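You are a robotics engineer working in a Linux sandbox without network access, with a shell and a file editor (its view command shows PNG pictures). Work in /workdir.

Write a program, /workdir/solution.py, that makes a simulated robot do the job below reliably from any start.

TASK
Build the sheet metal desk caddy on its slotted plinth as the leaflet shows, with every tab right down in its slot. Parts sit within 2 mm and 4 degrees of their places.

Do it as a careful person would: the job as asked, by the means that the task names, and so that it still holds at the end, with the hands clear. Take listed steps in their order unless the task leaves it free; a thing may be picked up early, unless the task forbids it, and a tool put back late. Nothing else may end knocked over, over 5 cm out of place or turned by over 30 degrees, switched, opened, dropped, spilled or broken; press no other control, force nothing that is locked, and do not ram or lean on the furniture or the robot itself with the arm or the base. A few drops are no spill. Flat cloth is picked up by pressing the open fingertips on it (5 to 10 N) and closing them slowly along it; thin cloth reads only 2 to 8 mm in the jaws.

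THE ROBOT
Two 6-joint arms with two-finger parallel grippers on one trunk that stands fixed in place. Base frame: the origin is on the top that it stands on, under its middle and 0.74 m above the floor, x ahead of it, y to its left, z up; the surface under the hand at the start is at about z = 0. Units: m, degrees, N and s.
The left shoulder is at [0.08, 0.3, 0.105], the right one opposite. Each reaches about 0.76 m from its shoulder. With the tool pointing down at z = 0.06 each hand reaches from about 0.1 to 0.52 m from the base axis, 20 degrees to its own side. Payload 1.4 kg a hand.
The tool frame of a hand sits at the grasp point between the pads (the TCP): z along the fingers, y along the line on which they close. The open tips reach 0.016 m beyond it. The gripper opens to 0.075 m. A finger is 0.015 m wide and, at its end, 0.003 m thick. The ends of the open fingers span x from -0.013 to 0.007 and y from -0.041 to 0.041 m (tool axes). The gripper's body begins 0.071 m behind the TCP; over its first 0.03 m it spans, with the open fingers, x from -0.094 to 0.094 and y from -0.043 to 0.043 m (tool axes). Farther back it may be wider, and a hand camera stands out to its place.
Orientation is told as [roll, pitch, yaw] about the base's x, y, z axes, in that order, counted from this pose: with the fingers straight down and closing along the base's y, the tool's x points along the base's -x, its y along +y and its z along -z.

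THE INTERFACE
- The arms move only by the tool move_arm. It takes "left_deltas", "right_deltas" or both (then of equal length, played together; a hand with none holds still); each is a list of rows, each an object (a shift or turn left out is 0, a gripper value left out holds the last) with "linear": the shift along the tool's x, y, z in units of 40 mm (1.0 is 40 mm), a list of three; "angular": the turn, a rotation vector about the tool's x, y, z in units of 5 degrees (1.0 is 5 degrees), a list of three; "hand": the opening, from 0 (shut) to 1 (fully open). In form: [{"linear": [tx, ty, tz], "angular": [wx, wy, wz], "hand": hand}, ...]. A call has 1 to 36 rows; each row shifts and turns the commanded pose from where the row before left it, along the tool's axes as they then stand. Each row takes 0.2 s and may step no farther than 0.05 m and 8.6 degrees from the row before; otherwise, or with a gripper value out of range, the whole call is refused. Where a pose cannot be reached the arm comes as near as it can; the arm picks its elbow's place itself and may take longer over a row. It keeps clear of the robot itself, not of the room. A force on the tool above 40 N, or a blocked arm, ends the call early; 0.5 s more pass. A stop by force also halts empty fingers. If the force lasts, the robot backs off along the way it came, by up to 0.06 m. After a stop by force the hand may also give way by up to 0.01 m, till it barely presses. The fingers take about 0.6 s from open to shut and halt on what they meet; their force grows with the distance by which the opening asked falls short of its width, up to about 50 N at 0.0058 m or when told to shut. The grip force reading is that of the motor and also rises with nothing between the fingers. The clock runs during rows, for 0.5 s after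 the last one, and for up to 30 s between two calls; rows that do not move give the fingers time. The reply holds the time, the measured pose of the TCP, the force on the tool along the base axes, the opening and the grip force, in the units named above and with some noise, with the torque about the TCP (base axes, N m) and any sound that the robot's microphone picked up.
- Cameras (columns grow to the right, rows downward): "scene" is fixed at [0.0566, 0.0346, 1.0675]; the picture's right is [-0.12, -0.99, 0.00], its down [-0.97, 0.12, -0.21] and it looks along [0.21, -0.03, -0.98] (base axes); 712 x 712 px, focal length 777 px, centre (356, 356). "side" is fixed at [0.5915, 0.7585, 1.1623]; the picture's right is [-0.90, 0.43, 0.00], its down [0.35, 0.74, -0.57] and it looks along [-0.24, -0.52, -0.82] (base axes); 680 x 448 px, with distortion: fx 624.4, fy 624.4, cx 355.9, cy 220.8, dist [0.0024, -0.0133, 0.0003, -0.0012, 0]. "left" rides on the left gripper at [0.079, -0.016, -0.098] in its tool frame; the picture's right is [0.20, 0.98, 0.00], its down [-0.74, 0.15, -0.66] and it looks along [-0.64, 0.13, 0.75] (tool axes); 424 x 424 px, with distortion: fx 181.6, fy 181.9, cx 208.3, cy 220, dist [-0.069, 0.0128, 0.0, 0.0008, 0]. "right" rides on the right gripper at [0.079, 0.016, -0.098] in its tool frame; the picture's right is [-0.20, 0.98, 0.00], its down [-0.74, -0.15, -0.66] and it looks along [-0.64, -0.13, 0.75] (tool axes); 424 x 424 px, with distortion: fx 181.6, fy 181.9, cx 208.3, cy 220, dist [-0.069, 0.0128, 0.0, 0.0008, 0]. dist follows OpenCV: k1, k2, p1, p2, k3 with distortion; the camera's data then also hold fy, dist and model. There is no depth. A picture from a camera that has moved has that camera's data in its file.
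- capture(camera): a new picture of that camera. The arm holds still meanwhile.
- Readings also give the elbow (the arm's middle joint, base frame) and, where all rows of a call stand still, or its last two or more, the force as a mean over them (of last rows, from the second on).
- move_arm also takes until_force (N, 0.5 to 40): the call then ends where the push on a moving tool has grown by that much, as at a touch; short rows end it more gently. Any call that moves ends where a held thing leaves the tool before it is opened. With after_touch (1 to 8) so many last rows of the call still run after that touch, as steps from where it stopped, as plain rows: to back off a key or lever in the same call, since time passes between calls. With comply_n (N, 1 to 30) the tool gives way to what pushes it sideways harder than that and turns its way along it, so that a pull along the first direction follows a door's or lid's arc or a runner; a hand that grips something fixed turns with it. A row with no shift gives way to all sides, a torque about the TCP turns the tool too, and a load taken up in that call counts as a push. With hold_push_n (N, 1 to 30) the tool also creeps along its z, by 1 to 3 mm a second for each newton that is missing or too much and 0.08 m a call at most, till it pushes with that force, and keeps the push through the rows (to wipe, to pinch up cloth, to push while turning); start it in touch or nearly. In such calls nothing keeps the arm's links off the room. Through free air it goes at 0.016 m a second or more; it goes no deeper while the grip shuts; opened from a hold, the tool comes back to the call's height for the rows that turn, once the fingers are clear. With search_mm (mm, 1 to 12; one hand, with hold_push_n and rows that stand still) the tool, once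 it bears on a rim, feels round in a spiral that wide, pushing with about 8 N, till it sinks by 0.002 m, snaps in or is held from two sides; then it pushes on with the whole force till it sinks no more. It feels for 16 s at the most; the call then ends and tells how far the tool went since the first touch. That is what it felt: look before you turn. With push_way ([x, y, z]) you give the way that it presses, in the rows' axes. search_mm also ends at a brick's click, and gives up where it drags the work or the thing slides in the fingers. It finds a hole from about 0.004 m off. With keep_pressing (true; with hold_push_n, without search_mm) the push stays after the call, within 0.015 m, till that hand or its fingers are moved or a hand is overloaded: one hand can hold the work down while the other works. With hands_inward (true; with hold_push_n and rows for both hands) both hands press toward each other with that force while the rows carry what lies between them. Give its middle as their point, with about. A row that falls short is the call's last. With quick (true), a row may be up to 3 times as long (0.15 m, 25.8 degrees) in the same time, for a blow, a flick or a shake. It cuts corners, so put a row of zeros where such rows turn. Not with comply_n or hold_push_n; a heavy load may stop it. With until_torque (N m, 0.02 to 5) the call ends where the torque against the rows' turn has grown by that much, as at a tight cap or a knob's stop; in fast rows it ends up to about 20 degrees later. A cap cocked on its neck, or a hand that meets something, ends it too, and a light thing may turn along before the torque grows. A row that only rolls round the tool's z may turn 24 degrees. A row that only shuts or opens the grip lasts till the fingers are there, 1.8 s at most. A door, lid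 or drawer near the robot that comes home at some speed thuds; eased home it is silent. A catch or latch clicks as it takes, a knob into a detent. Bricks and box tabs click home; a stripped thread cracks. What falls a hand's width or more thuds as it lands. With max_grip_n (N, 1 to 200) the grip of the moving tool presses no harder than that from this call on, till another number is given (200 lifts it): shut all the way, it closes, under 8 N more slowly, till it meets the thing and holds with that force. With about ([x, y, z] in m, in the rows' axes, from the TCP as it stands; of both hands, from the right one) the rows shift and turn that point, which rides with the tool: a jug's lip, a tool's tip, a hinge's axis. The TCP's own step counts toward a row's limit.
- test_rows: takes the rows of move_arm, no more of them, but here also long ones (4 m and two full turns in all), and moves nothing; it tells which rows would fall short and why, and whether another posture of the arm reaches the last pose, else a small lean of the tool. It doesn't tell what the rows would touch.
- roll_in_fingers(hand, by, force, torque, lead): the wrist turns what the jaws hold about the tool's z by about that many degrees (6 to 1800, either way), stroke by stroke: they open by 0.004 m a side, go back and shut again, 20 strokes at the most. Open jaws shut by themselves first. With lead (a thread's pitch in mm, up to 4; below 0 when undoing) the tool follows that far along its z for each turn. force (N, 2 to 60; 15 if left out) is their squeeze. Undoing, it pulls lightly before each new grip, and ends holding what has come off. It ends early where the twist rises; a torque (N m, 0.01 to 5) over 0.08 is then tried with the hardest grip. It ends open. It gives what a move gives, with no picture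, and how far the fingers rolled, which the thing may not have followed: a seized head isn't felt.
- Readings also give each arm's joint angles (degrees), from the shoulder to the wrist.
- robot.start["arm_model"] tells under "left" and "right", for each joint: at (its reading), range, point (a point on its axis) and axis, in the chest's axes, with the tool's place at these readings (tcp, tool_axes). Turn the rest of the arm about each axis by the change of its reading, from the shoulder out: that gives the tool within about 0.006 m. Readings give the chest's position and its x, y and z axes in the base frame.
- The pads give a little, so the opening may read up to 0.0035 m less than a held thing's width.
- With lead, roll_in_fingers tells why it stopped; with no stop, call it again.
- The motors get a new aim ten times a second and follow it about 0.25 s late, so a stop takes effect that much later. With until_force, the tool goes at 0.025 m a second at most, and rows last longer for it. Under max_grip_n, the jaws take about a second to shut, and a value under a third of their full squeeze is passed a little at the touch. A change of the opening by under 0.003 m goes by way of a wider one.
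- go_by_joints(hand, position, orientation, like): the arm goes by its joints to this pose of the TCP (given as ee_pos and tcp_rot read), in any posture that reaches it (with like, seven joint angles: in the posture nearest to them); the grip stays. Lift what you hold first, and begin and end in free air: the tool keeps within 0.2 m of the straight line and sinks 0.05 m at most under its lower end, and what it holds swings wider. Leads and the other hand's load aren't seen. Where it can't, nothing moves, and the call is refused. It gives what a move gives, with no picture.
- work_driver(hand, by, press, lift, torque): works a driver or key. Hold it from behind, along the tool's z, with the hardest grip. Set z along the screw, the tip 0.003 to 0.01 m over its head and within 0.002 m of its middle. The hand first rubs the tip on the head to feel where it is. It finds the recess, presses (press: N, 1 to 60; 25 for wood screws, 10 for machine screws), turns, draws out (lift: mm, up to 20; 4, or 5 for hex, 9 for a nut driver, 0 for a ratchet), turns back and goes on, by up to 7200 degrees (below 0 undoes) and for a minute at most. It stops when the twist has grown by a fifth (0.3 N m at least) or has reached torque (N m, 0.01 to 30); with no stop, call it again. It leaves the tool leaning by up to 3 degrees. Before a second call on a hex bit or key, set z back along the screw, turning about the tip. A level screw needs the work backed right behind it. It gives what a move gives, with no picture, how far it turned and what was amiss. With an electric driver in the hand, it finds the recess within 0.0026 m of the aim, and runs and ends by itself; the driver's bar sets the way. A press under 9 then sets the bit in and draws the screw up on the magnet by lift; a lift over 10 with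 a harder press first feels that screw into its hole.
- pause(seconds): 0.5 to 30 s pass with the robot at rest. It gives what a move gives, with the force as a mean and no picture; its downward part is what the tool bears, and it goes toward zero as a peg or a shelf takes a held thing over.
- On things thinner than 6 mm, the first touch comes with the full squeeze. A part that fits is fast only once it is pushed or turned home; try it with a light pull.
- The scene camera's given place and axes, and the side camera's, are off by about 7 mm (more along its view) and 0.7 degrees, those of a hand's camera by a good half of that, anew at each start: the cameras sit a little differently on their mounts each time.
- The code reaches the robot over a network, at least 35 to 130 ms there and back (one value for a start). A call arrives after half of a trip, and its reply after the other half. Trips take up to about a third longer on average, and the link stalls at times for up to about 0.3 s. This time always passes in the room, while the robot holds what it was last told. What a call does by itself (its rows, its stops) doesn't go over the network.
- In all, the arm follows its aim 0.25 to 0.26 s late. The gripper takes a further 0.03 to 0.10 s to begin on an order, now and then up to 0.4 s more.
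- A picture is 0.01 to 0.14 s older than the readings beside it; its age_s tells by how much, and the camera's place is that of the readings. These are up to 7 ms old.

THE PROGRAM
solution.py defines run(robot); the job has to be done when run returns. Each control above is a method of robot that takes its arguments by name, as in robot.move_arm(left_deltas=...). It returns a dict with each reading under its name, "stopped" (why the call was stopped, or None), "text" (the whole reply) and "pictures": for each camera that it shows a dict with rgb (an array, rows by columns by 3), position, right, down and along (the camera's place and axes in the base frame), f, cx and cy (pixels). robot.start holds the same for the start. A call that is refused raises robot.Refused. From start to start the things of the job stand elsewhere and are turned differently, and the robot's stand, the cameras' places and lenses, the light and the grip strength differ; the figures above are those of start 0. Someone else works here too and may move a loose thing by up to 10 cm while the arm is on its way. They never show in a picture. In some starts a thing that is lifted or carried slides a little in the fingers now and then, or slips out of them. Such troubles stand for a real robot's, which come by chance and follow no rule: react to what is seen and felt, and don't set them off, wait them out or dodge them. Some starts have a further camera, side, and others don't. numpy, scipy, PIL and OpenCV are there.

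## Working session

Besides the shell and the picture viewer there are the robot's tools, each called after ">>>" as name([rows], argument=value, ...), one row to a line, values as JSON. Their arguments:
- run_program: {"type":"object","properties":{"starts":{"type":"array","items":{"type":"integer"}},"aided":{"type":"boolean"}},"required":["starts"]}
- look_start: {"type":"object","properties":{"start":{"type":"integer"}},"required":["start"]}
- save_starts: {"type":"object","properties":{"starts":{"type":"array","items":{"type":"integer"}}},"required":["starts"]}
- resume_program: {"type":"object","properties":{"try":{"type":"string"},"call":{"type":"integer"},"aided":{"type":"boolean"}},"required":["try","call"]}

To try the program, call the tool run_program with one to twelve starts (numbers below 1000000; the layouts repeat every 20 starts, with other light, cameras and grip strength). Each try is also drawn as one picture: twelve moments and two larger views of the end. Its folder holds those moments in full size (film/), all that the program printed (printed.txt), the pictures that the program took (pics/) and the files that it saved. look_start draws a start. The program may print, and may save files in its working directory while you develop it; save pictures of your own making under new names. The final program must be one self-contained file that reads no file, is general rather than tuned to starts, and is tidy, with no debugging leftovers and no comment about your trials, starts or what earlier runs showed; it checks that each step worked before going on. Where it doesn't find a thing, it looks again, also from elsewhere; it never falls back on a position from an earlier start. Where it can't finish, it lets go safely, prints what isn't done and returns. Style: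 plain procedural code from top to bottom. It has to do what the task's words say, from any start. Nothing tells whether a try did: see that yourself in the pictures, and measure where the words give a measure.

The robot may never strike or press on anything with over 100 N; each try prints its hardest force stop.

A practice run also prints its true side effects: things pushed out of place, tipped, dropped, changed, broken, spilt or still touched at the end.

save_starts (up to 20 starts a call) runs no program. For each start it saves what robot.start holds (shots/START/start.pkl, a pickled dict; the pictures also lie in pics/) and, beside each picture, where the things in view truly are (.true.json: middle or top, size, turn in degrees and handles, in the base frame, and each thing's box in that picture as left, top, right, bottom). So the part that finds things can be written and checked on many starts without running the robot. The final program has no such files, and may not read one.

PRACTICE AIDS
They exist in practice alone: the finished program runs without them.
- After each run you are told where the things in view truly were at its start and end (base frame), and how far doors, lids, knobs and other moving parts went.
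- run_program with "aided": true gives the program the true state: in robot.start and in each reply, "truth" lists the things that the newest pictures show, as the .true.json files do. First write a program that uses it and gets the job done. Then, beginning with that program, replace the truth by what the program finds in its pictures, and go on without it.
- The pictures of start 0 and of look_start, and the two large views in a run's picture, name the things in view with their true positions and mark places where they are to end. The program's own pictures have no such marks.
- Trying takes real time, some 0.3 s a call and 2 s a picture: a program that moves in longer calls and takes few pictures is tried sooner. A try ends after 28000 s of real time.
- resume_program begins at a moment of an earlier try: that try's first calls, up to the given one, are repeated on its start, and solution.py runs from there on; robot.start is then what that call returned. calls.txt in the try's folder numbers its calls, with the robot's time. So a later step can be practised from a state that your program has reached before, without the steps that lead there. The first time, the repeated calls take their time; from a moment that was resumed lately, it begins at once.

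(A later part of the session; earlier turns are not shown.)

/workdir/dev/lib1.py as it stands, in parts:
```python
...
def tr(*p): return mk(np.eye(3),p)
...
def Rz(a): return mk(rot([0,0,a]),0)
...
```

View /workdir/v/a.png

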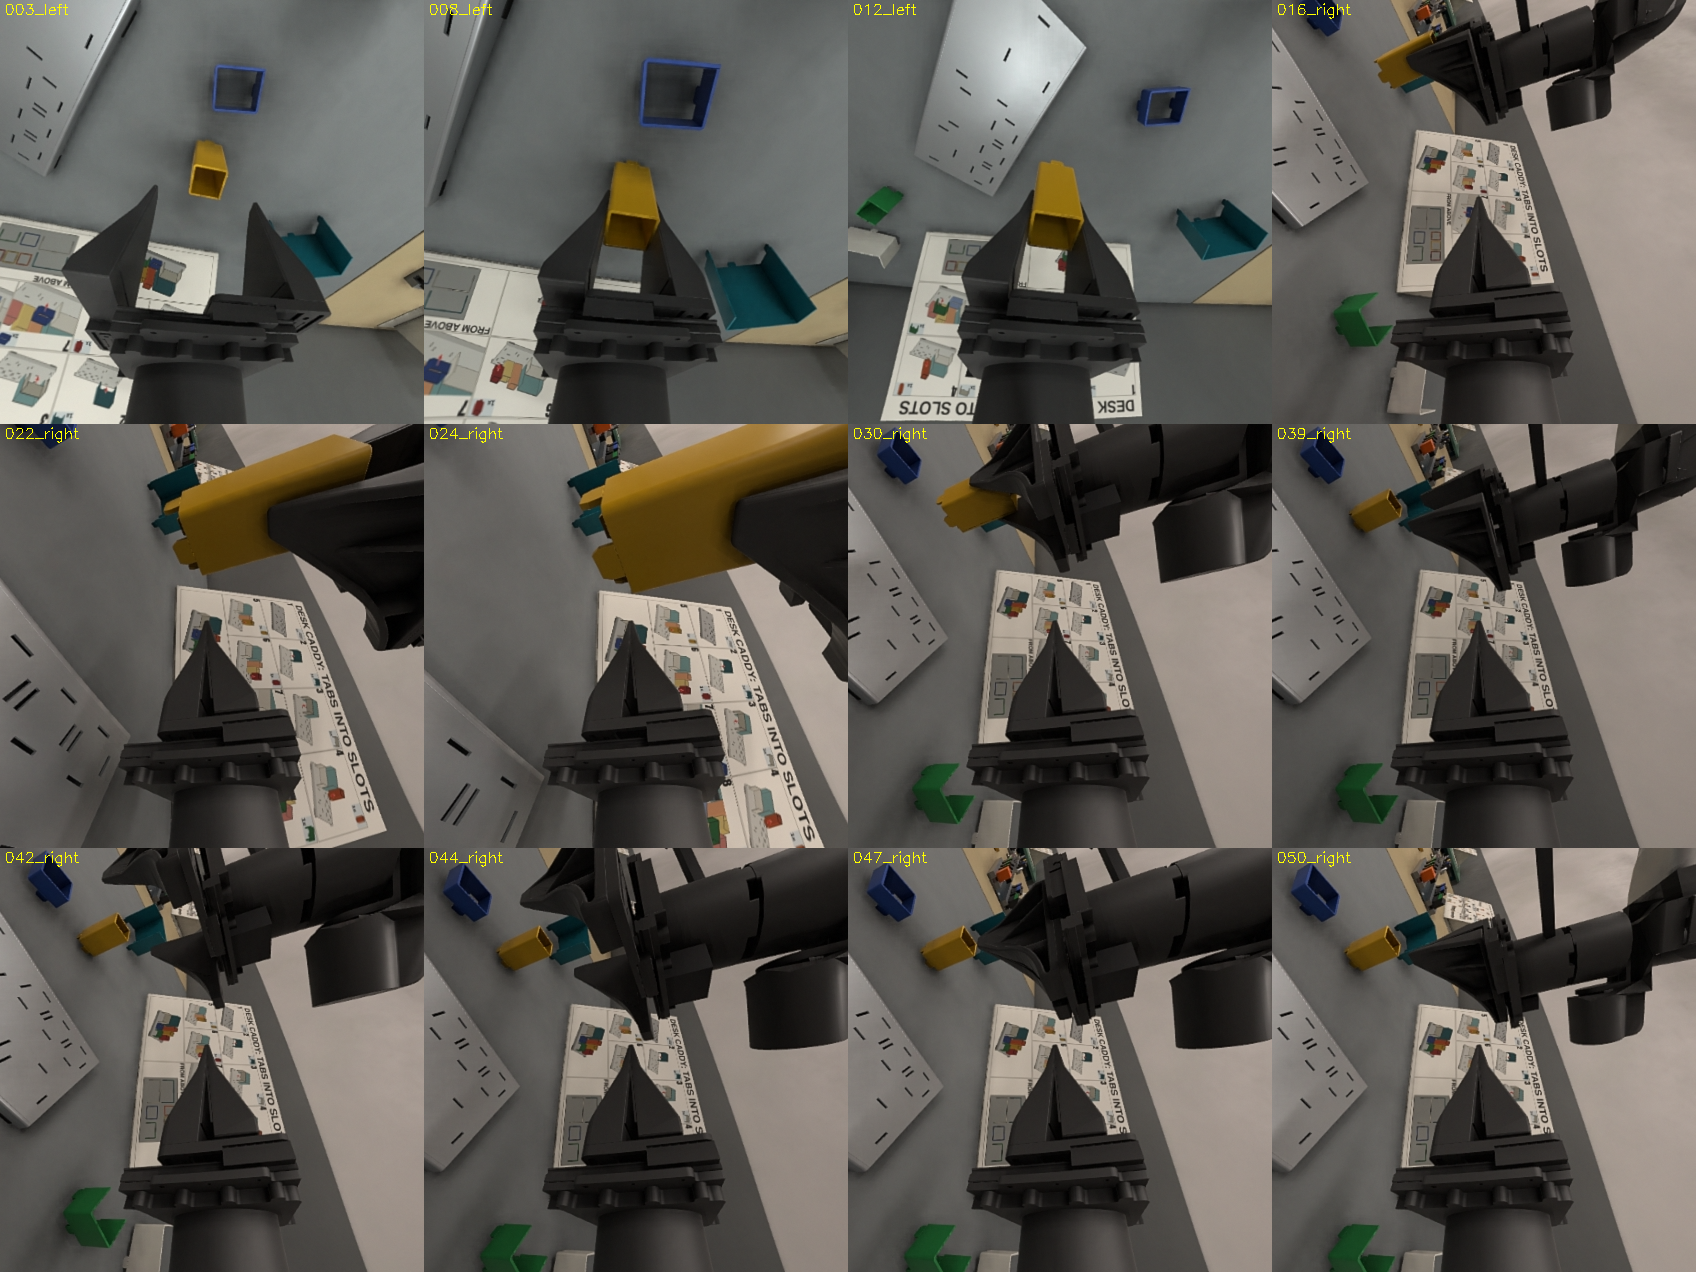

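```bash
cd /workdir; python3 - <<'E'
import cv2,numpy as np
d='runs/004_start0/pics/'
def c(f,b,s,g=1):
    im=cv2.imread(d+f)[b[1]:b[3],b[0]:b[2]];im=(255*(im/255)**g).astype(np.uint8);return cv2.resize(im,None,fx=s,fy=s,interpolation=cv2.INTER_CUBIC)
a=np.hstack([c('024_right.png',(140,40,240,180),5,.7),c('022_right.png',(150,55,233,171),6,.7)[:700,:500].copy() if 0 else c('022_right.png',(140,40,240,180),5,.7),c('012_left.png',(160,130,260,270),5,.7)])
b=np.hstack([c('050_right.png',(130,20,380,220),3,.5),c('047_right.png',(110,0,360,200),3,.5)])
cv2.imwrite('v/a.png',np.vstack([a,b]))
E
```

```text
(no output)
```

View /workdir/v/a.png

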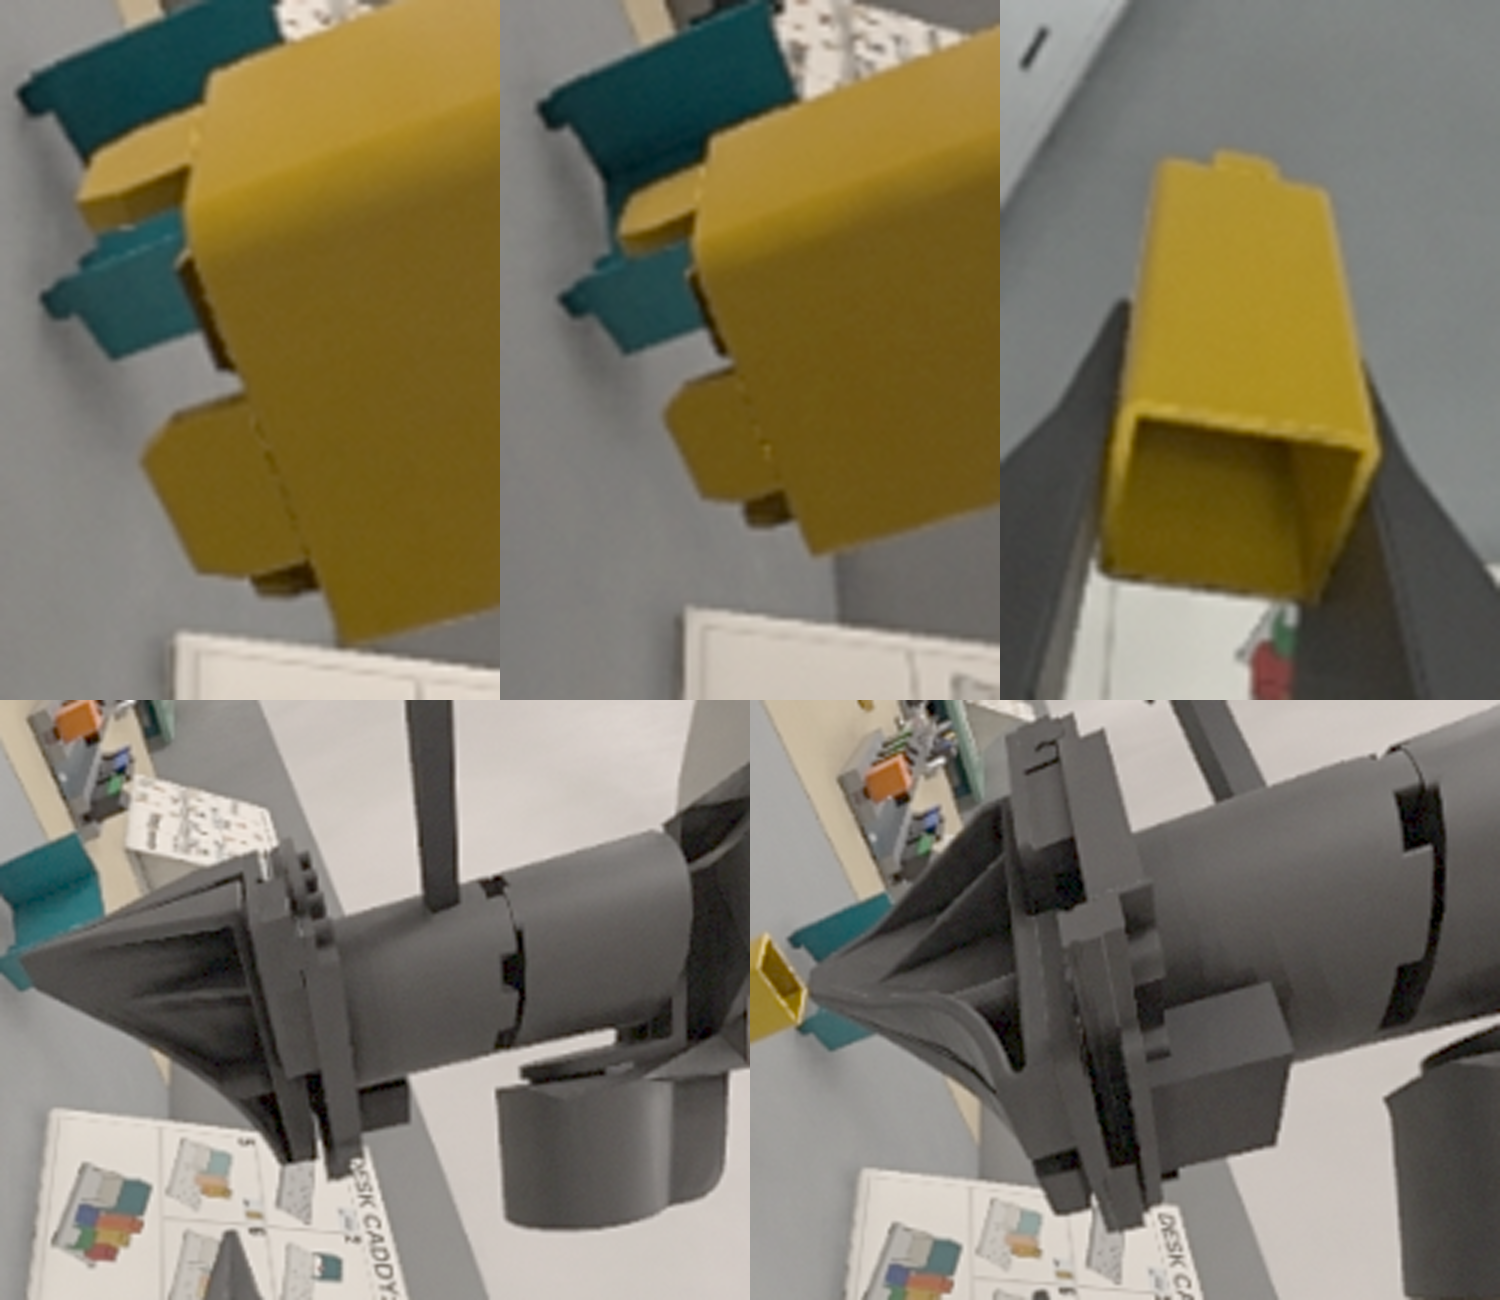

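```bash
cd /workdir; cat > dev/chk.py <<'E'
import sys;sys.path.insert(0,'dev')
from lib1 import *
import cv2,json
def pj(c,X):
    P=X-c['position'];z=P@c['along'];return np.stack([c['cx']+c['f']*(P@c['right'])/z,c['cy']+c['f']*(P@c['down'])/z],-1).astype(np.float32)
ims=[];tab=[]
for s in range(20):
    d=pickle.load(open(f'shots/{s}/start.pkl','rb'));c=d['pictures']['scene']
    t=[x for x in json.load(open(f'shots/{s}/pics/000_scene.true.json'))['things'] if x['name']=='leaflet'][0]
    T=tr(t['centre'][0],t['centre'][1],0)@Rz(np.radians(t['yaw']))
    u,v=np.meshgrid(np.linspace(-.23,.23,300),np.linspace(.32,-.02,220))
    X=np.dstack([u,-.0965+v*np.sin(.45),v*np.cos(.45)])@T[:3,:3].T+T[:3,3]
    p=pj(c,X);ims.append(cv2.remap(c['rgb'],p,None,cv2.INTER_LINEAR))
    if s in (8,16):
        y,x=np.meshgrid(np.linspace(1,-1,751),np.linspace(.9,-.3,451));p=pj(c,np.dstack([x,y,0*x]));im=cv2.remap(c['rgb'],p,None,cv2.INTER_LINEAR)
        for k in range(21):
            for j in range(13): cv2.circle(im,(int(k*37.5),int(j*37.5)),1 if (k!=10 or j!=9) else 3,(255,0,0),-1)
        tab.append(im)
a=np.vstack([np.hstack(ims[i:i+5]) for i in range(0,20,5)]);b=np.hstack(tab)[:,:1500]
cv2.imwrite('v/a.png',np.vstack([a,b])[...,::-1])
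im=cv2.imread('runs/004_start0/pics/012_left.png');Y=cv2.cvtColor(im,cv2.COLOR_BGR2YCrCb).astype(int)
print(Y[180,178:194].T);print(Y[180,224:238].T);print(Y[156:170,200].T)
E
python3 dev/chk.py
```

```text
[[ 89  87  87  87  87  87  89  90  89  90  95  91  98 107 111 111]
 [126 126 126 126 127 127 127 127 128 131 136 142 147 149 151 152]
 [128 128 129 128 128 129 128 127 127 122 112 100  90  83  80  78]]
[[112 112 119 118 101  97  97  98  97  97  98  98  97  98]
 [153 152 149 143 134 129 127 127 126 126 126 126 126 126]
 [ 77  79  86  99 114 124 127 127 127 128 128 128 127 128]]
[[ 93  92  91  90  90  86  89 113 113 113 112 114 113 113]
 [126 126 127 126 127 130 137 144 149 152 152 152 152 152]
 [127 127 127 127 126 122 112  96  85  80  79  78  78  78]]
```

View /workdir/v/a.png

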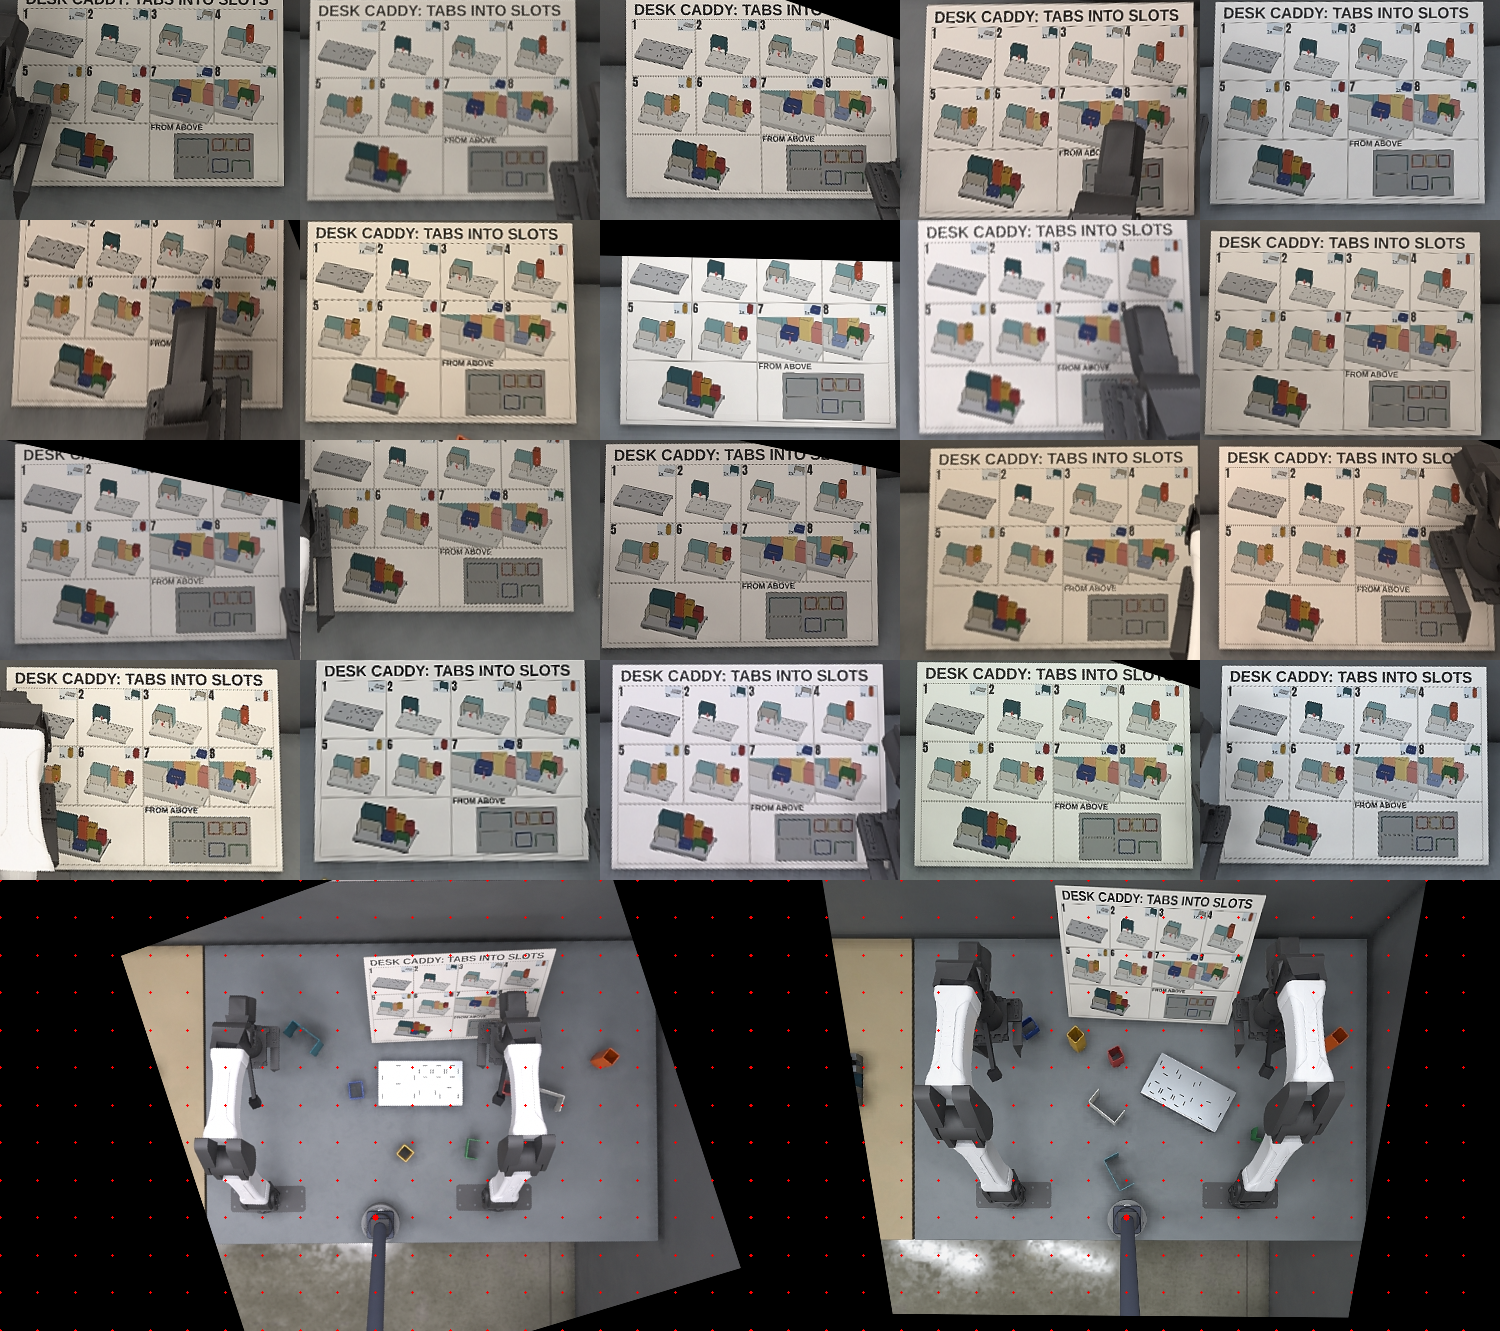

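```bash
cd /workdir; mkdir -p src; cat > src/a_geo.py <<'E'
"""Builds the sheet metal desk caddy: seven parts, in the leaflet's order, tabs into slots.

The scene camera finds the things roughly. The hand cameras fit the parts' and the plinth's
edges exactly, so each part is steered onto its slots by sight and then felt home.
"""
import itertools

import cv2
import numpy as np
from scipy.optimize import least_squares
from scipy.spatial.transform import Rotation

MM = 0.001
DEG = np.pi / 180
HANDS = ("left", "right")


# ---------------------------------------------------------------- poses

def shift(x=0.0, y=0.0, z=0.0):
    T = np.eye(4)
    T[:3, 3] = x, y, z
    return T


def turn(axis, angle):
    """Turn about axis 0, 1 or 2; an array of angles gives a stack of poses."""
    angle = np.asarray(angle, float)
    T = np.zeros(angle.shape + (4, 4))
    i, j = (axis + 1) % 3, (axis + 2) % 3
    T[..., 3, 3] = T[..., axis, axis] = 1
    T[..., i, i] = T[..., j, j] = np.cos(angle)
    T[..., j, i] = np.sin(angle)
    T[..., i, j] = -np.sin(angle)
    return T


def frame(R, p):
    T = np.eye(4)
    T[:3, :3], T[:3, 3] = R, p
    return T


def inv(T):
    return np.linalg.inv(T)


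def twist(v):
    """The pose of a six-vector: shift, then rotation vector."""
    return frame(cv2.Rodrigues(np.array(v[3:], float))[0], v[:3])


def untwist(T):
    return np.r_[T[:3, 3], Rotation.from_matrix(T[:3, :3]).as_rotvec()]


def apply(T, points):
    return points @ np.swapaxes(T[..., :3, :3], -1, -2) + T[..., None, :3, 3]


def yaw_of(T):
    return np.arctan2(T[1, 0] - T[0, 1], T[0, 0] + T[1, 1])


def tilt_of(T):
    return np.arccos(np.clip(T[2, 2], -1, 1))


def wrap(angle, period=2 * np.pi):
    return (angle + period / 2) % period - period / 2


def norm(v):
    return np.linalg.norm(v, axis=-1)


def unit(v):
    return v / (norm(v)[..., None] + 1e-12)


# ---------------------------------------------------------------- solids

def block(x0, x1, y0, y1, z0, z1):
    """Corners of a box given in millimetres."""
    return np.array(list(itertools.product((x0, x1), (y0, y1), (z0, z1))), float) * MM


def planes_of(blocks):
    """Outward face planes (n, 6, 4) of six-faced convex solids given by their corners (n, 8, 3)."""
    faces = blocks[:, [[0, 1, 2, 3], [4, 5, 6, 7], [0, 1, 4, 5], [2, 3, 6, 7], [0, 2, 4, 6], [1, 3, 5, 7]]]
    n = unit(np.cross(faces[:, :, 3] - faces[:, :, 0], faces[:, :, 2] - faces[:, :, 1]))
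    n *= np.sign((n * (faces.mean(2) - blocks.mean(1)[:, None])).sum(-1))[..., None]
    return np.concatenate([n, -(faces * n[:, :, None]).sum(-1).max(-1)[..., None]], -1)


def ray_hits(eye, points, planes, start=0.0, end=1.0, grow=0.0):
    """Whether the ray from eye through each point meets a solid between these shares of its length."""
    if not len(planes):
        return np.zeros(len(points), bool)
    outside = planes[..., :3] @ eye + planes[..., 3] - grow
    slope = np.tensordot(points - eye, planes[..., :3], (1, 2))
    t = -outside / np.where(np.abs(slope) < 1e-12, 1e-12, slope)
    enter = np.where(slope <= -1e-12, t, -np.inf).max(-1)
    leave = np.where(slope > -1e-12, t, np.inf).min(-1)
    return (np.maximum(enter, start) < np.minimum(leave, end)).any(-1)


# ---------------------------------------------------------------- the caddy

TAB = 8 * MM
PLINTH_TOP = 18 * MM
BEND = 3.0
PLINTH = "plinth"

# In the leaflet's order: width, depth and height, the place on the plinth (all in mm),
# the walls that bear a tab, whether the front is open, and the paint's hue (degrees in Cb, Cr).
DESIGN = {
    "tall letter pocket": dict(size=(86, 41, 85), place=(-58, 26.5), tabs="lrb", open=True, hue=-64),
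    "note pocket": dict(size=(86, 41, 50), place=(-58, -21.5), tabs="lrb", open=True, hue=None),
    "tall pen tube": dict(size=(32, 32, 90), place=(12, 31), tabs="lrbf", open=False, hue=122),
    "middle pen tube": dict(size=(32, 32, 70), place=(48, 31), tabs="lrbf", open=False, hue=153),
    "short pen tube": dict(size=(32, 32, 50), place=(84, 31), tabs="lrbf", open=False, hue=108),
    "clip well": dict(size=(44, 36, 24), place=(18, -25), tabs="lr", open=False, hue=-20),
    "ticket pocket": dict(size=(50, 31, 38), place=(75, -26.5), tabs="lrb", open=True, hue=-118),
}


def tabs_of(design):
    """Each tab's middle, the direction along its wall and the wall's outward normal."""
    w, d, _ = design["size"]
    side_y = 8 - d / 2 if design["open"] else 0
    spots = {"l": ((1 - w / 2, side_y), (-1, 0)), "r": ((w / 2 - 1, side_y), (1, 0)),
             "b": ((0, d / 2 - 1), (0, 1)), "f": ((0, 1 - d / 2), (0, -1))}
    return [(np.array([*p, 0.0]), np.array([-n[1], n[0], 0.0]), np.array([*n, 0.0]))
            for p, n in (spots[k] for k in design["tabs"])]


def edge(a, b, face1, face2, kind=0, pitch=2.0):
    """Rows of (point, tangent, the two faces' normals, kind) along an edge given in millimetres."""
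    a, b = np.array(a, float), np.array(b, float)
    n = max(1, round(norm(b - a) / pitch))
    return [np.r_[(a + (b - a) * (i + 0.5) / n) * MM, unit(b - a), face1, face2, kind] for i in range(n)]


def part_model(design):
    """A part's solids, edges and bends; its origin lies in the middle of its lower rim."""
    w, d, h = design["size"]
    x, y = w / 2, d / 2
    up, ex, ey = np.eye(3)[2], np.eye(3)[0], np.eye(3)[1]
    front = -y if design["open"] else BEND - y
    walls = [(np.array([s * x, front, 0]), np.array([s * x, y - BEND, 0]), s * ex) for s in (-1, 1)]
    walls += [(np.array([BEND - x, s * y, 0]), np.array([x - BEND, s * y, 0]), s * ey)
              for s in ((1,) if design["open"] else (1, -1))]
    corners = [(sx, sy) for sx in (-1, 1) for sy in ((1,) if design["open"] else (1, -1))]
    tabs = tabs_of(design)
    blocks, edges = [], []
    for a, b, n in walls:
        ends = np.array([a, b, a - 2 * n, b - 2 * n])
        low, high = ends.min(0), ends.max(0)
        blocks.append(block(low[0], high[0], low[1], high[1], 0, h))
        for inset, face in ((0, n), (2, -n)):
            edges += edge(a - inset * n + h * up, b - inset * n + h * up, face, up)
            edges += [e for e in edge(a - inset * n, b - inset * n, face, -up)
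                      if all(norm(e[:3] / MM - p) > 7.5 for p, _, _ in tabs)]
            if design["open"] and n[0]:
                edges += edge(a - inset * n + up, a - inset * n + (h - 1) * up, face, -ey)
    for sx, sy in corners:
        blocks.append(block(*sorted((sx * (x - BEND), sx * (x - 0.8))), *sorted((sy * (y - BEND), sy * (y - 0.8))), 0, h))
    for p, t, n in tabs:
        ends = np.array([p - 5.5 * t - n, p + 5.5 * t + n])
        low, high = ends.min(0), ends.max(0)
        blocks.append(block(low[0], high[0], low[1], high[1], -8, 0))
        for s in (-1, 1):
            edges += edge(p + s * n - 4 * t - 8 * up, p + s * n + 4 * t - 8 * up, s * n, -up, pitch=1.4)
            for k in (-1, 1):
                edges += edge(p + s * n + 6 * k * t - 1.5 * up, p + s * n + 6 * k * t - 5 * up, s * n, k * t)
    blocks = np.array(blocks)
    rim = [a - n + (b - a) * s for a, b, n in walls for s in np.linspace(-0.03, 1.03, 2 + int(norm(b - a) / 7))]
    cloud = np.array([p + z * up for p in rim for z in np.linspace(0, h, 2 + h // 20)]) * MM
    return dict(design, blocks=blocks, planes=planes_of(blocks), edges=np.array(edges), cloud=cloud,
                bends=[(np.array([sx * (x - BEND), sy * (y - BEND), 0]) * MM, sx, sy) for sx, sy in corners],
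                height=h * MM, hull=block(-x, x, -y, y, -8, h),
                tips=np.array([p + k * 4.5 * t - 8 * up for p, t, _ in tabs for k in (-1, 1)]) * MM,
                seat=shift(*np.array(design["place"]) * MM),
                turns=1 if design["open"] else 4 if w == d else 2)


def plinth_model():
    """The plinth's slots and outline; its origin lies in the middle of its top."""
    up, ex = np.eye(3)[2], np.eye(3)[0]
    slots, edges = [], []
    for design in DESIGN.values():
        for p, t, n in tabs_of(design):
            p = p + [*design["place"], 0]
            slots.append(np.array([p + 6.3 * a * t + 1.3 * b * n for a, b in ((-1, -1), (-1, 1), (1, 1), (1, -1))]) * MM)
            for s in (-1, 1):
                edges += edge(p + s * 1.3 * n - 5 * t, p + s * 1.3 * n + 5 * t, up, -s * n, kind=1, pitch=3.3)
                edges += edge(p + s * 6.3 * t - 0.5 * n, p + s * 6.3 * t + 0.5 * n, up, -s * t, kind=1)
    for s in (-1, 1):
        edges += edge((110 * s, -54, 0), (110 * s, 54, 0), up, s * ex, kind=2, pitch=5)
    blocks = block(-110, 110, -58, 58, -18, -0.2)[None]
    cloud = np.array(list(itertools.product(np.linspace(-110, 110, 12), np.linspace(-60, 60, 7), [0.0]))) * MM
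    return dict(blocks=blocks, planes=planes_of(blocks), edges=np.array(edges), bends=[], hue=None,
                slots=np.array(slots), cloud=cloud, hull=block(-110, 110, -61, 61, -18, 0))


MODEL = {name: part_model(design) for name, design in DESIGN.items()}
MODEL[PLINTH] = plinth_model()


E
cat > src/c_fit.py <<'E'
# ---------------------------------------------------------------- fitting edges in a picture

def make_view(picture):
    """A picture as brightness and two colour channels, with its lens and its given pose."""
    rgb = picture["rgb"].astype(np.float32)
    grey = rgb.reshape(-1, 3)[::7]
    grey = grey[(np.ptp(grey, axis=1) < 0.3 * grey.max(1)) & (grey.max(1) > 40) & (grey.max(1) < 235)]
    cast = np.median(grey / grey.mean(1, keepdims=True), axis=0) if len(grey) > 100 else np.ones(3)
    rgb = rgb / cast.astype(np.float32)
    luma = rgb @ np.array([0.299, 0.587, 0.114], np.float32)
    axes = np.stack([picture["right"], picture["down"], picture["along"]], 1)
    return dict(image=np.dstack([luma, 0.564 * (rgb[..., 2] - luma), 0.713 * (rgb[..., 0] - luma)]),
                focus=np.array([picture["f"], picture.get("fy", picture["f"])]),
                centre=np.array([picture["cx"], picture["cy"]]),
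                dist=np.array(picture.get("dist", np.zeros(5)), float),
                pose=frame(Rotation.from_matrix(axes).as_matrix(), picture["position"]))


def project(view, points):
    """Pixels of points given in the camera's frame."""
    depth = np.maximum(points[..., 2], 5 * MM)
    x, y = np.clip(points[..., 0] / depth, -4, 4), np.clip(points[..., 1] / depth, -4, 4)
    k1, k2, p1, p2, k3 = view["dist"]
    r2 = x * x + y * y
    capped = np.minimum(r2, 3.5)
    radial = 1 + capped * (k1 + capped * (k2 + capped * k3))
    return view["centre"] + view["focus"] * np.stack([x * radial + 2 * p1 * x * y + p2 * (r2 + 2 * x * x),
                                                      y * radial + 2 * p2 * x * y + p1 * (r2 + 2 * y * y)], -1)


def rays(view, pixels):
    """Directions, in the camera's frame, of pixels."""
    K = np.array([[view["focus"][0], 0, view["centre"][0]], [0, view["focus"][1], view["centre"][1]], [0, 0, 1]])
    flat = cv2.undistortPoints(np.asarray(pixels, float).reshape(-1, 1, 2), K, view["dist"])[:, 0]
    return np.c_[flat, np.ones(len(flat))]


def in_picture(view, pixels, border=3):
    height, width = view["image"].shape[:2]
    return ((pixels > border) & (pixels < np.array([width, height]) - 1 - border)).all(-1)


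def visible_edges(view, model, T, screens):
    """The model's edge points that show at pose T (camera's frame), screens being solids in the way.

    Gives points, tangents and outward directions in the model's frame, the edges' kinds,
    and which of them have the background behind them.
    """
    eye = inv(T)[:3, 3]
    edges = [model["edges"]]
    for centre, sx, sy in model["bends"]:
        sight = unit((centre - eye) * [1, 1, 0])
        for n in (np.cross(sight, [0, 0, 1]), -np.cross(sight, [0, 0, 1])):
            if n[0] * sx > 0 and n[1] * sy > 0:
                foot = centre / MM + BEND * n
                edges.append(np.array(edge(foot + [0, 0, 1], foot + [0, 0, model["height"] / MM - 1],
                                           unit(n - sight), unit(n + sight))))
    edges = np.concatenate(edges)
    sight = unit(eye - edges[:, :3])
    facing1, facing2 = (edges[:, 6:9] * sight).sum(1), (edges[:, 9:12] * sight).sum(1)
    seen = apply(T, edges[:, :3])
    keep = (np.maximum(facing1, facing2) > 0.02) & in_picture(view, project(view, seen)) & (seen[:, 2] > 0.02)
    edges, sight, outline = edges[keep], sight[keep], (np.minimum(facing1, facing2) < 0.02)[keep]
    points, tangents, out = edges[:, :3], edges[:, 3:6], unit(edges[:, 6:9] + edges[:, 9:12])
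    across = unit(np.cross(tangents, sight))
    across *= np.sign((across * np.where(edges[:, 12:] > 0, edges[:, 9:12], out)).sum(1) + 1e-9)[:, None]
    keep = ~ray_hits(eye, points + 0.3 * MM * out, model["planes"])
    keep &= ~ray_hits(eye, points, screens @ T, end=0.985, grow=1.2 * MM)
    pixel = norm(eye - points)[:, None] / view["focus"][0]
    outline &= ~ray_hits(eye, points + 1.5 * pixel * across, model["planes"], end=3.0)
    return points[keep], tangents[keep], across[keep], edges[keep, 12], outline[keep]


def paint_of(model):
    return np.array([np.cos(model["hue"] * DEG), np.sin(model["hue"] * DEG)])


def strongest(response, offsets, reach):
    """For each profile, the offset and strength of the peak that is strong and near."""
    middle = response[:, 1:-1]
    peaks = (middle >= response[:, :-2]) & (middle > response[:, 2:]) & (np.abs(offsets[1:-1]) <= reach)
    best = np.argmax(np.where(peaks, middle, 0) * np.exp(-(offsets[1:-1] / reach) ** 2), axis=1)
    rows = np.arange(len(best))
    a, b, c = response[rows, best], response[rows, best + 1], response[rows, best + 2]
    fine = 0.25 * (a - c) / np.minimum(a - 2 * b + c, -1e-6)
    return offsets[best + 1] + np.clip(fine, -0.25, 0.25), np.where(peaks[rows, best], np.maximum(b, 0), 0)


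def measure_edges(view, model, T, seen, reach):
    """How far each edge point lies from its edge in the picture.

    Gives rows of (how the pixel moves with the model's six-vector, offset in pixels, weight).
    """
    points, tangents, across, kinds, outline = seen
    base = project(view, apply(T, points))
    motion = np.stack([(project(view, apply(T, points + 1e-5 * e)) - base) / 1e-5 for e in np.eye(3)], -1)
    along = unit(np.einsum("nij,nj->ni", motion, tangents))
    normal = along[:, ::-1] * [1, -1]
    normal *= np.sign(np.einsum("ni,nij,nj->n", normal, motion, across))[:, None]
    slope = np.einsum("ni,nij->nj", normal, motion)
    jacobian = np.c_[slope, np.cross(points, slope)]
    steps = np.arange(-np.ceil(reach) - 2, np.ceil(reach) + 2.1, 0.5)
    profile = sum(cv2.remap(view["image"], (base[:, None] + steps[:, None] * normal[:, None] + s * along[:, None])
                            .astype(np.float32), None, cv2.INTER_CUBIC, borderMode=cv2.BORDER_REPLICATE)
                  for s in (-0.7, 0, 0.7)) / 3
    offsets = steps[2:-2]
    luma = (profile[:, 3:-1, 0] - profile[:, 1:-3, 0]) * 0.7 + (profile[:, 4:, 0] - profile[:, :-4, 0]) * 0.15
    offset, strength = strongest(np.where(kinds[:, None] > 0, -luma, np.abs(luma)), offsets, reach)
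    weight = np.clip((strength - 2) / 10, 0, 1)
    if model["hue"] is None:
        return np.c_[jacobian, offset, weight]
    paint = profile[..., 1:] @ paint_of(model)
    paint_offset, paint_strength = strongest(paint[:, :-4] - paint[:, 4:], offsets, reach + 0.5)
    paint_weight = np.clip((paint_strength - 2) / 6, 0, 1) * outline
    coarse = reach > 2.5
    return np.r_[np.c_[jacobian, offset, weight * (0.1 if coarse else 1)],
                 np.c_[jacobian, paint_offset, paint_weight * (1 if coarse else 0.3)]]


def carry(rows, T):
    """Edge rows of a member at pose T within a body, as rows of that body."""
    slope = rows[:, :3] @ T[:3, :3].T
    return np.c_[slope, rows[:, 3:6] @ T[:3, :3].T + np.cross(T[:3, 3], slope), rows[:, 6:]]


def spread(mm, degrees):
    """The information matrix of a pose that is known within these bounds."""
    return np.diag(1 / np.r_[np.ones(3) * mm * MM, np.ones(3) * degrees * DEG] ** 2)


def fit_body(view, members, guess, known, screens, reaches=(6, 4, 2.5, 1.5, 1.2), start=None):
    """Fits a rigid body of (model, pose in the body) members to a picture.

    guess is its pose in the camera's frame and known the information that this guess holds.
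    Gives the pose, the information after the fit, and the share and number of edge points matched.
    """
    T = guess if start is None else start
    solids = [model["planes"] @ inv(place) for model, place in members]
    info, share, count = known, 0.0, 0
    for step, reach in enumerate(reaches):
        if step == 0 or step == len(reaches) - 2 or reach > 3:
            seen = [visible_edges(view, model, T @ place,
                                  np.concatenate([screens] + [s @ inv(T) for j, s in enumerate(solids) if j != i]))
                    for i, (model, place) in enumerate(members)]
        rows = [carry(measure_edges(view, model, T @ place, s, reach), place)
                for (model, place), s in zip(members, seen) if len(s[0])]
        if not rows:
            return dict(pose=T, info=known, share=0.0, count=0)
        hits = np.concatenate([((np.abs(r[:, 6]) < 0.9) & (r[:, 7] > 0.05)).reshape(-1, len(s[0])).any(0)
                               for r, s in zip(rows, [s for s in seen if len(s[0])])])
        share, count = hits.mean(), int(hits.sum())
        rows = np.concatenate(rows)
        jacobian, offset, weight = rows[:, :6], rows[:, 6], rows[:, 7]
        drift, move = untwist(inv(guess) @ T), np.zeros(6)
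        for scale in (reach, reach / 2, reach / 3, reach / 3):
            robust = weight / (1 + ((offset - jacobian @ move) / scale) ** 2) ** 2 / (0.4 + 0.15 * reach) ** 2
            info = known + (jacobian * robust[:, None]).T @ jacobian
            move = np.linalg.solve(info, jacobian.T @ (robust * offset) - known @ drift)
        T = T @ twist(move)
    return dict(pose=T, info=info, share=share, count=count)


E
cat > dev/build.py <<'E'
import glob,sys,os
src=''.join(open(f).read() for f in sorted(glob.glob('/workdir/src/*.py'))).rstrip()+'\n'
open('/workdir/dev/sol.py','w').write(src)
E
cat > dev/viz.py <<'E'
import sys;sys.path.insert(0,'/workdir/dev')
import build
from sol import *
import pickle,json
np.set_printoptions(precision=3,suppress=True,linewidth=170)
NONE=np.zeros((0,6,4));I4=np.eye(4)
def nice(v): return np.round(np.r_[v[:3]/MM,v[3:]/DEG],2)
def draw(rgb,view,items,box=None,S=4,gamma=.75,wire=()):
    """items: (model,T_cam,screens)"""
    pts=[];
    for m,T,sc in items:
        s=visible_edges(view,m,T,sc);pts.append((project(view,apply(T,s[0])),s[4]))
    if box is None:
        a=pts[0][0];box=[*np.maximum(a.min(0)-10,0).astype(int),*(a.max(0)+10).astype(int)]
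    im=rgb[box[1]:box[3],box[0]:box[2],::-1];im=(255*(im/255)**gamma).astype(np.uint8)
    im=cv2.resize(im,None,fx=S,fy=S,interpolation=cv2.INTER_CUBIC)
    f=lambda p:tuple(int(x) for x in np.round(((p-box[:2])+.5)*S*16-8))
    for a,o in pts:
        for p,k in zip(a,o): cv2.circle(im,f(p),18,(255,0,255) if k else (255,255,0),-1,cv2.LINE_AA,4)
    for B in wire:
        for i in range(8):
            for b in (1,2,4):
                if not i&b:
                    L=project(view,np.linspace(B[i],B[i|b],6))
                    for p,q in zip(L,L[1:]): cv2.line(im,f(p),f(q),(0,255,0),1,cv2.LINE_AA,4)
    return im
def sheet(ims,cols,out='/workdir/v/a.png'):
    h=max(i.shape[0] for i in ims);w=max(i.shape[1] for i in ims)
    ims=[cv2.copyMakeBorder(i,0,h-i.shape[0],0,w-i.shape[1],0) for i in ims]
    while len(ims)%cols: ims.append(ims[0]*0)
    cv2.imwrite(out,np.vstack([np.hstack(ims[i:i+cols]) for i in range(0,len(ims),cols)]))
def caps(run):
    L=pickle.load(open(f'/workdir/runs/{run}/log.pkl','rb'));out={}
    for i,(n,k,o) in enumerate(L):
        if 'clock' in o: last=o
        if n=='capture': out[i]=(k['camera'],o['pictures'][k['camera']],last)
    return out
E
cat > dev/t1.py <<'E'
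from viz import *
import time
TP=shift(.247,.019,.018)@turn(2,-28*DEG)
C=caps('003_start0');ims=[]
for i in (5,7,9,28,30,32):
    cam,pic,last=C[i];v=make_view(pic)
    g=inv(shift(.001,.007,.004)@frame(I4[:3,:3],v['pose'][:3,3])@twist([0,0,0,.03,-.008,-.056])@frame(v['pose'][:3,:3],0))@TP
    t=time.time();r=fit_body(v,[(MODEL[PLINTH],I4)],g,spread(10,5),NONE)
    s=visible_edges(v,MODEL[PLINTH],r['pose'],NONE);rows=measure_edges(v,MODEL[PLINTH],r['pose'],s,1.5);ok=rows[:,7]>.9
    mm=rows[:,6]/norm(rows[:,:2])*1000;long=np.abs(s[0][:,0])<.105
    print(i,'%.2fs'%(time.time()-t),round(r['share'],2),r['count'],nice(np.sqrt(np.diag(inv(r['info'])))),'slot px mean/sd',rows[ok&long,6].mean().round(2),rows[ok&long,6].std().round(2),'mm',np.median(mm[ok&long]).round(2),'end',np.median(mm[ok&~long]).round(2))
C=caps('004_start0');M=MODEL['middle pen tube'];T=None
X=inv(C[4][1] and make_view(C[4][1])['pose'])@shift(.2865,.213,.004)@turn(2,9*DEG)
for i in (4,6,8,10,22):
    cam,pic,last=C[i];v=make_view(pic);r=fit_body(v,[(M,I4)],X,spread(6,4),NONE,reaches=(10,6,4,2.5,1.5,1.2));X=r['pose']
    print(i,round(r['share'],2),r['count'],nice(untwist(X)),nice(np.sqrt(np.diag(inv(r['info'])))))
    ims.append(draw(pic['rgb'],v,[(M,X,NONE)],S=5))
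sheet(ims[:4],4)
E
python3 dev/t1.py
```

```text
5 0.02s 0.95 201 [0.09 0.09 0.24 0.39 0.21 0.08] slot px mean/sd 0.05 0.16 mm 0.06 end 0.15
7 0.03s 0.95 174 [0.09 0.1  0.3  0.36 0.19 0.08] slot px mean/sd 0.24 0.25 mm 0.19 end 0.26
9 0.02s 0.88 167 [0.13 0.08 0.3  0.32 0.16 0.07] slot px mean/sd 0.24 0.28 mm 0.21 end 0.09
28 0.02s 0.94 156 [0.07 0.1  0.32 0.37 0.23 0.09] slot px mean/sd 0.29 0.27 mm 0.19 end 0.09
30 0.02s 0.98 161 [0.07 0.11 0.32 0.27 0.23 0.09] slot px mean/sd 0.3 0.22 mm 0.19 end 0.04
32 0.02s 0.96 158 [0.07 0.1  0.32 0.3  0.24 0.09] slot px mean/sd 0.31 0.22 mm 0.19 end 0.06Traceback (most recent call last):
  File "/workdir/dev/t1.py", line 13, in <module>
    X=inv(C[4][1] and make_view(C[4][1])['pose'])@shift(.2865,.213,.004)@turn(2,9*DEG)
          ~^^^
KeyError: 4
```

View /workdir/v/a.png

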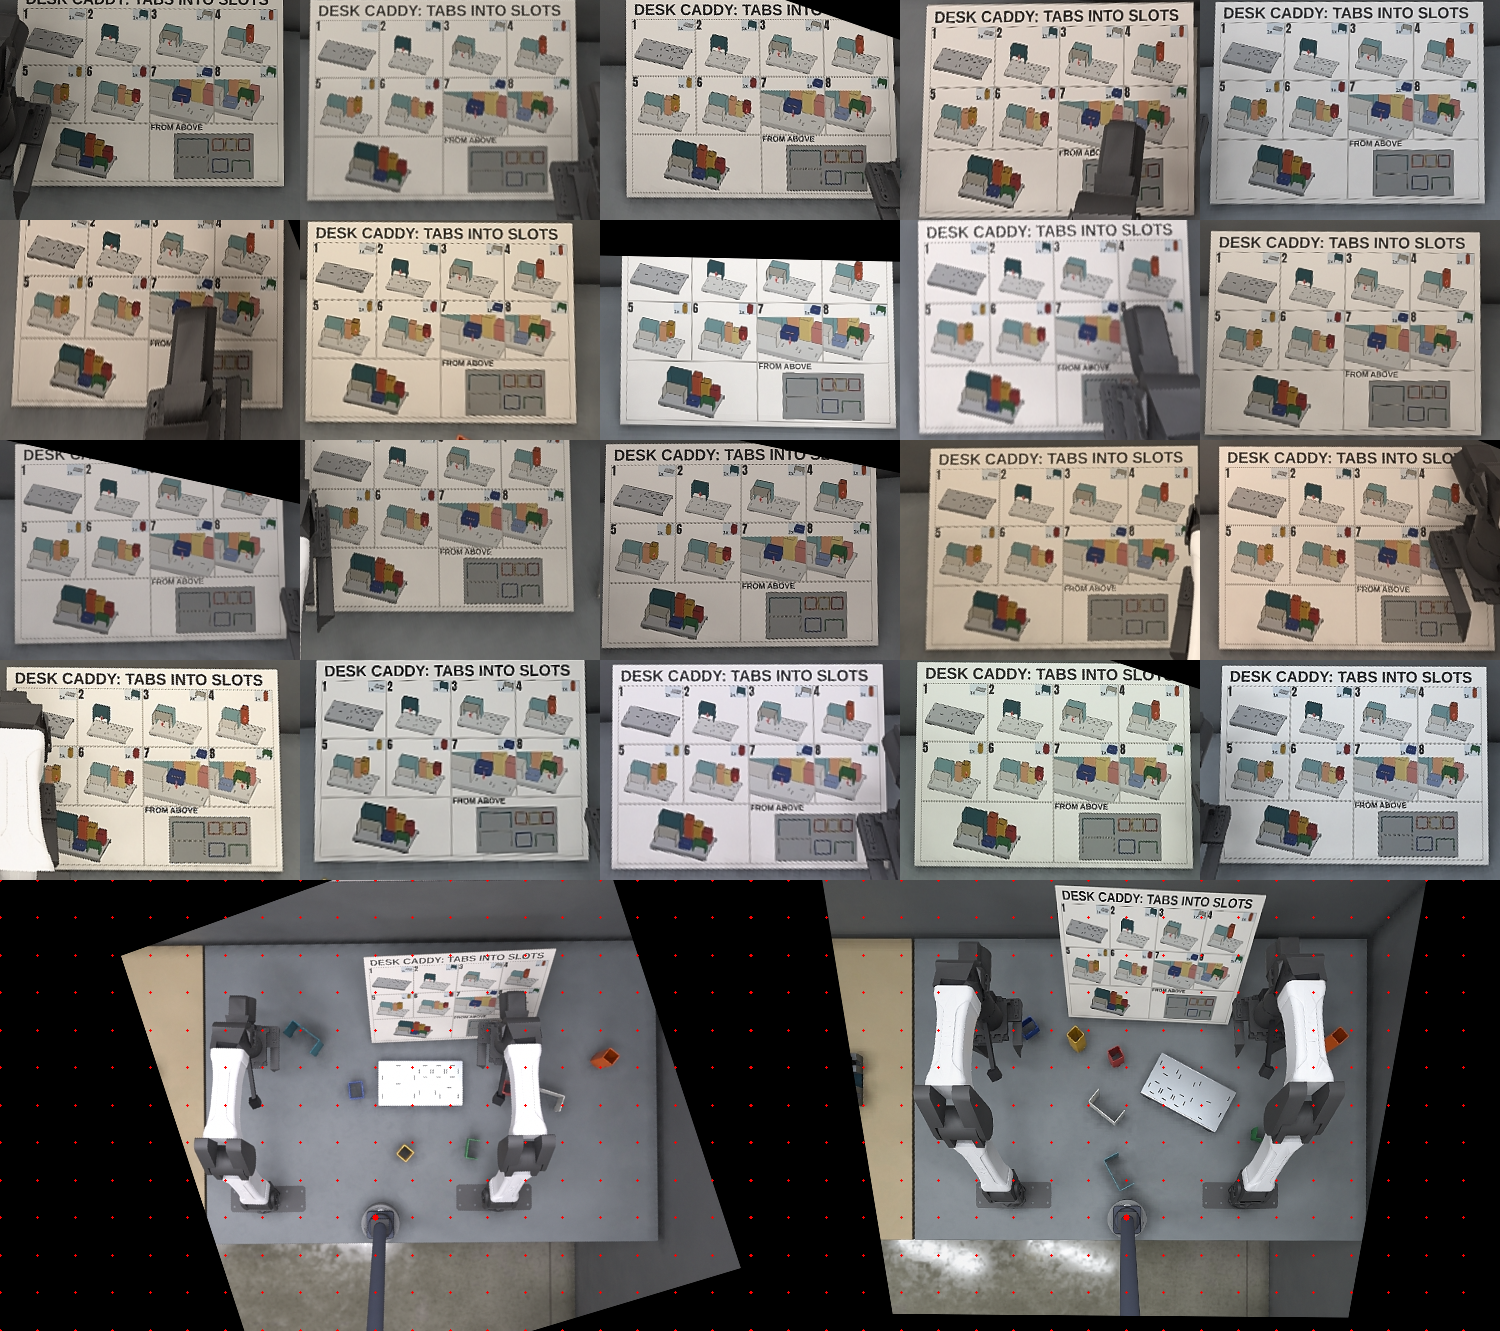

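```bash
cd /workdir; sed -i 's/6\.3 \*/6.5 */g; s/1\.3 \*/1.5 */g' src/a_geo.py; cat > dev/t1.py <<'E'
from viz import *
import time
TP=shift(.247,.019,.018)@turn(2,-28*DEG)
C=caps('004_start0');M=MODEL['middle pen tube'];print({k:v[0] for k,v in C.items()});ims=[]
X=inv(make_view(C[5][1])['pose'])@shift(.2865,.213,.004)@turn(2,9*DEG)
for i in (5,7,9,11,23):
    cam,pic,last=C[i];v=make_view(pic);r=fit_body(v,[(M,I4)],X,spread(6,4),NONE,reaches=(10,6,4,2.5,1.5,1.2));X=r['pose']
    print(i,round(r['share'],2),r['count'],nice(untwist(X)),nice(np.sqrt(np.diag(inv(r['info'])))))
    ims.append(draw(pic['rgb'],v,[(M,X,NONE)],S=4))
sheet(ims[:4],4)
E
python3 dev/t1.py
```

```text
{3: 'left', 5: 'left', 7: 'left', 9: 'left', 11: 'left', 14: 'right', 15: 'scene', 16: 'side', 18: 'right', 20: 'right', 22: 'right', 23: 'left', 27: 'right', 28: 'scene', 35: 'right', 37: 'right', 39: 'right', 40: 'left', 42: 'right', 44: 'right'}
5 0.98 199 [  -0.41  -39.31  172.33  -93.06 -116.68  -44.25] [0.21 0.1  0.23 0.1  0.16 0.3 ]
7 0.95 180 [  -2.91  -37.65  170.52  -94.23 -115.62  -43.67] [0.24 0.14 0.23 0.13 0.17 0.3 ]
9 0.93 176 [  -2.81  -37.77  170.58  -94.11 -115.53  -43.67] [0.21 0.14 0.23 0.13 0.15 0.29]
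11 0.93 177 [  -2.84  -37.79  170.69  -94.12 -115.5   -43.7 ] [0.19 0.13 0.23 0.13 0.15 0.29]
23 0.93 177 [  -2.86  -37.79  170.65  -94.08 -115.53  -43.73] [0.19 0.13 0.23 0.12 0.15 0.28]
```

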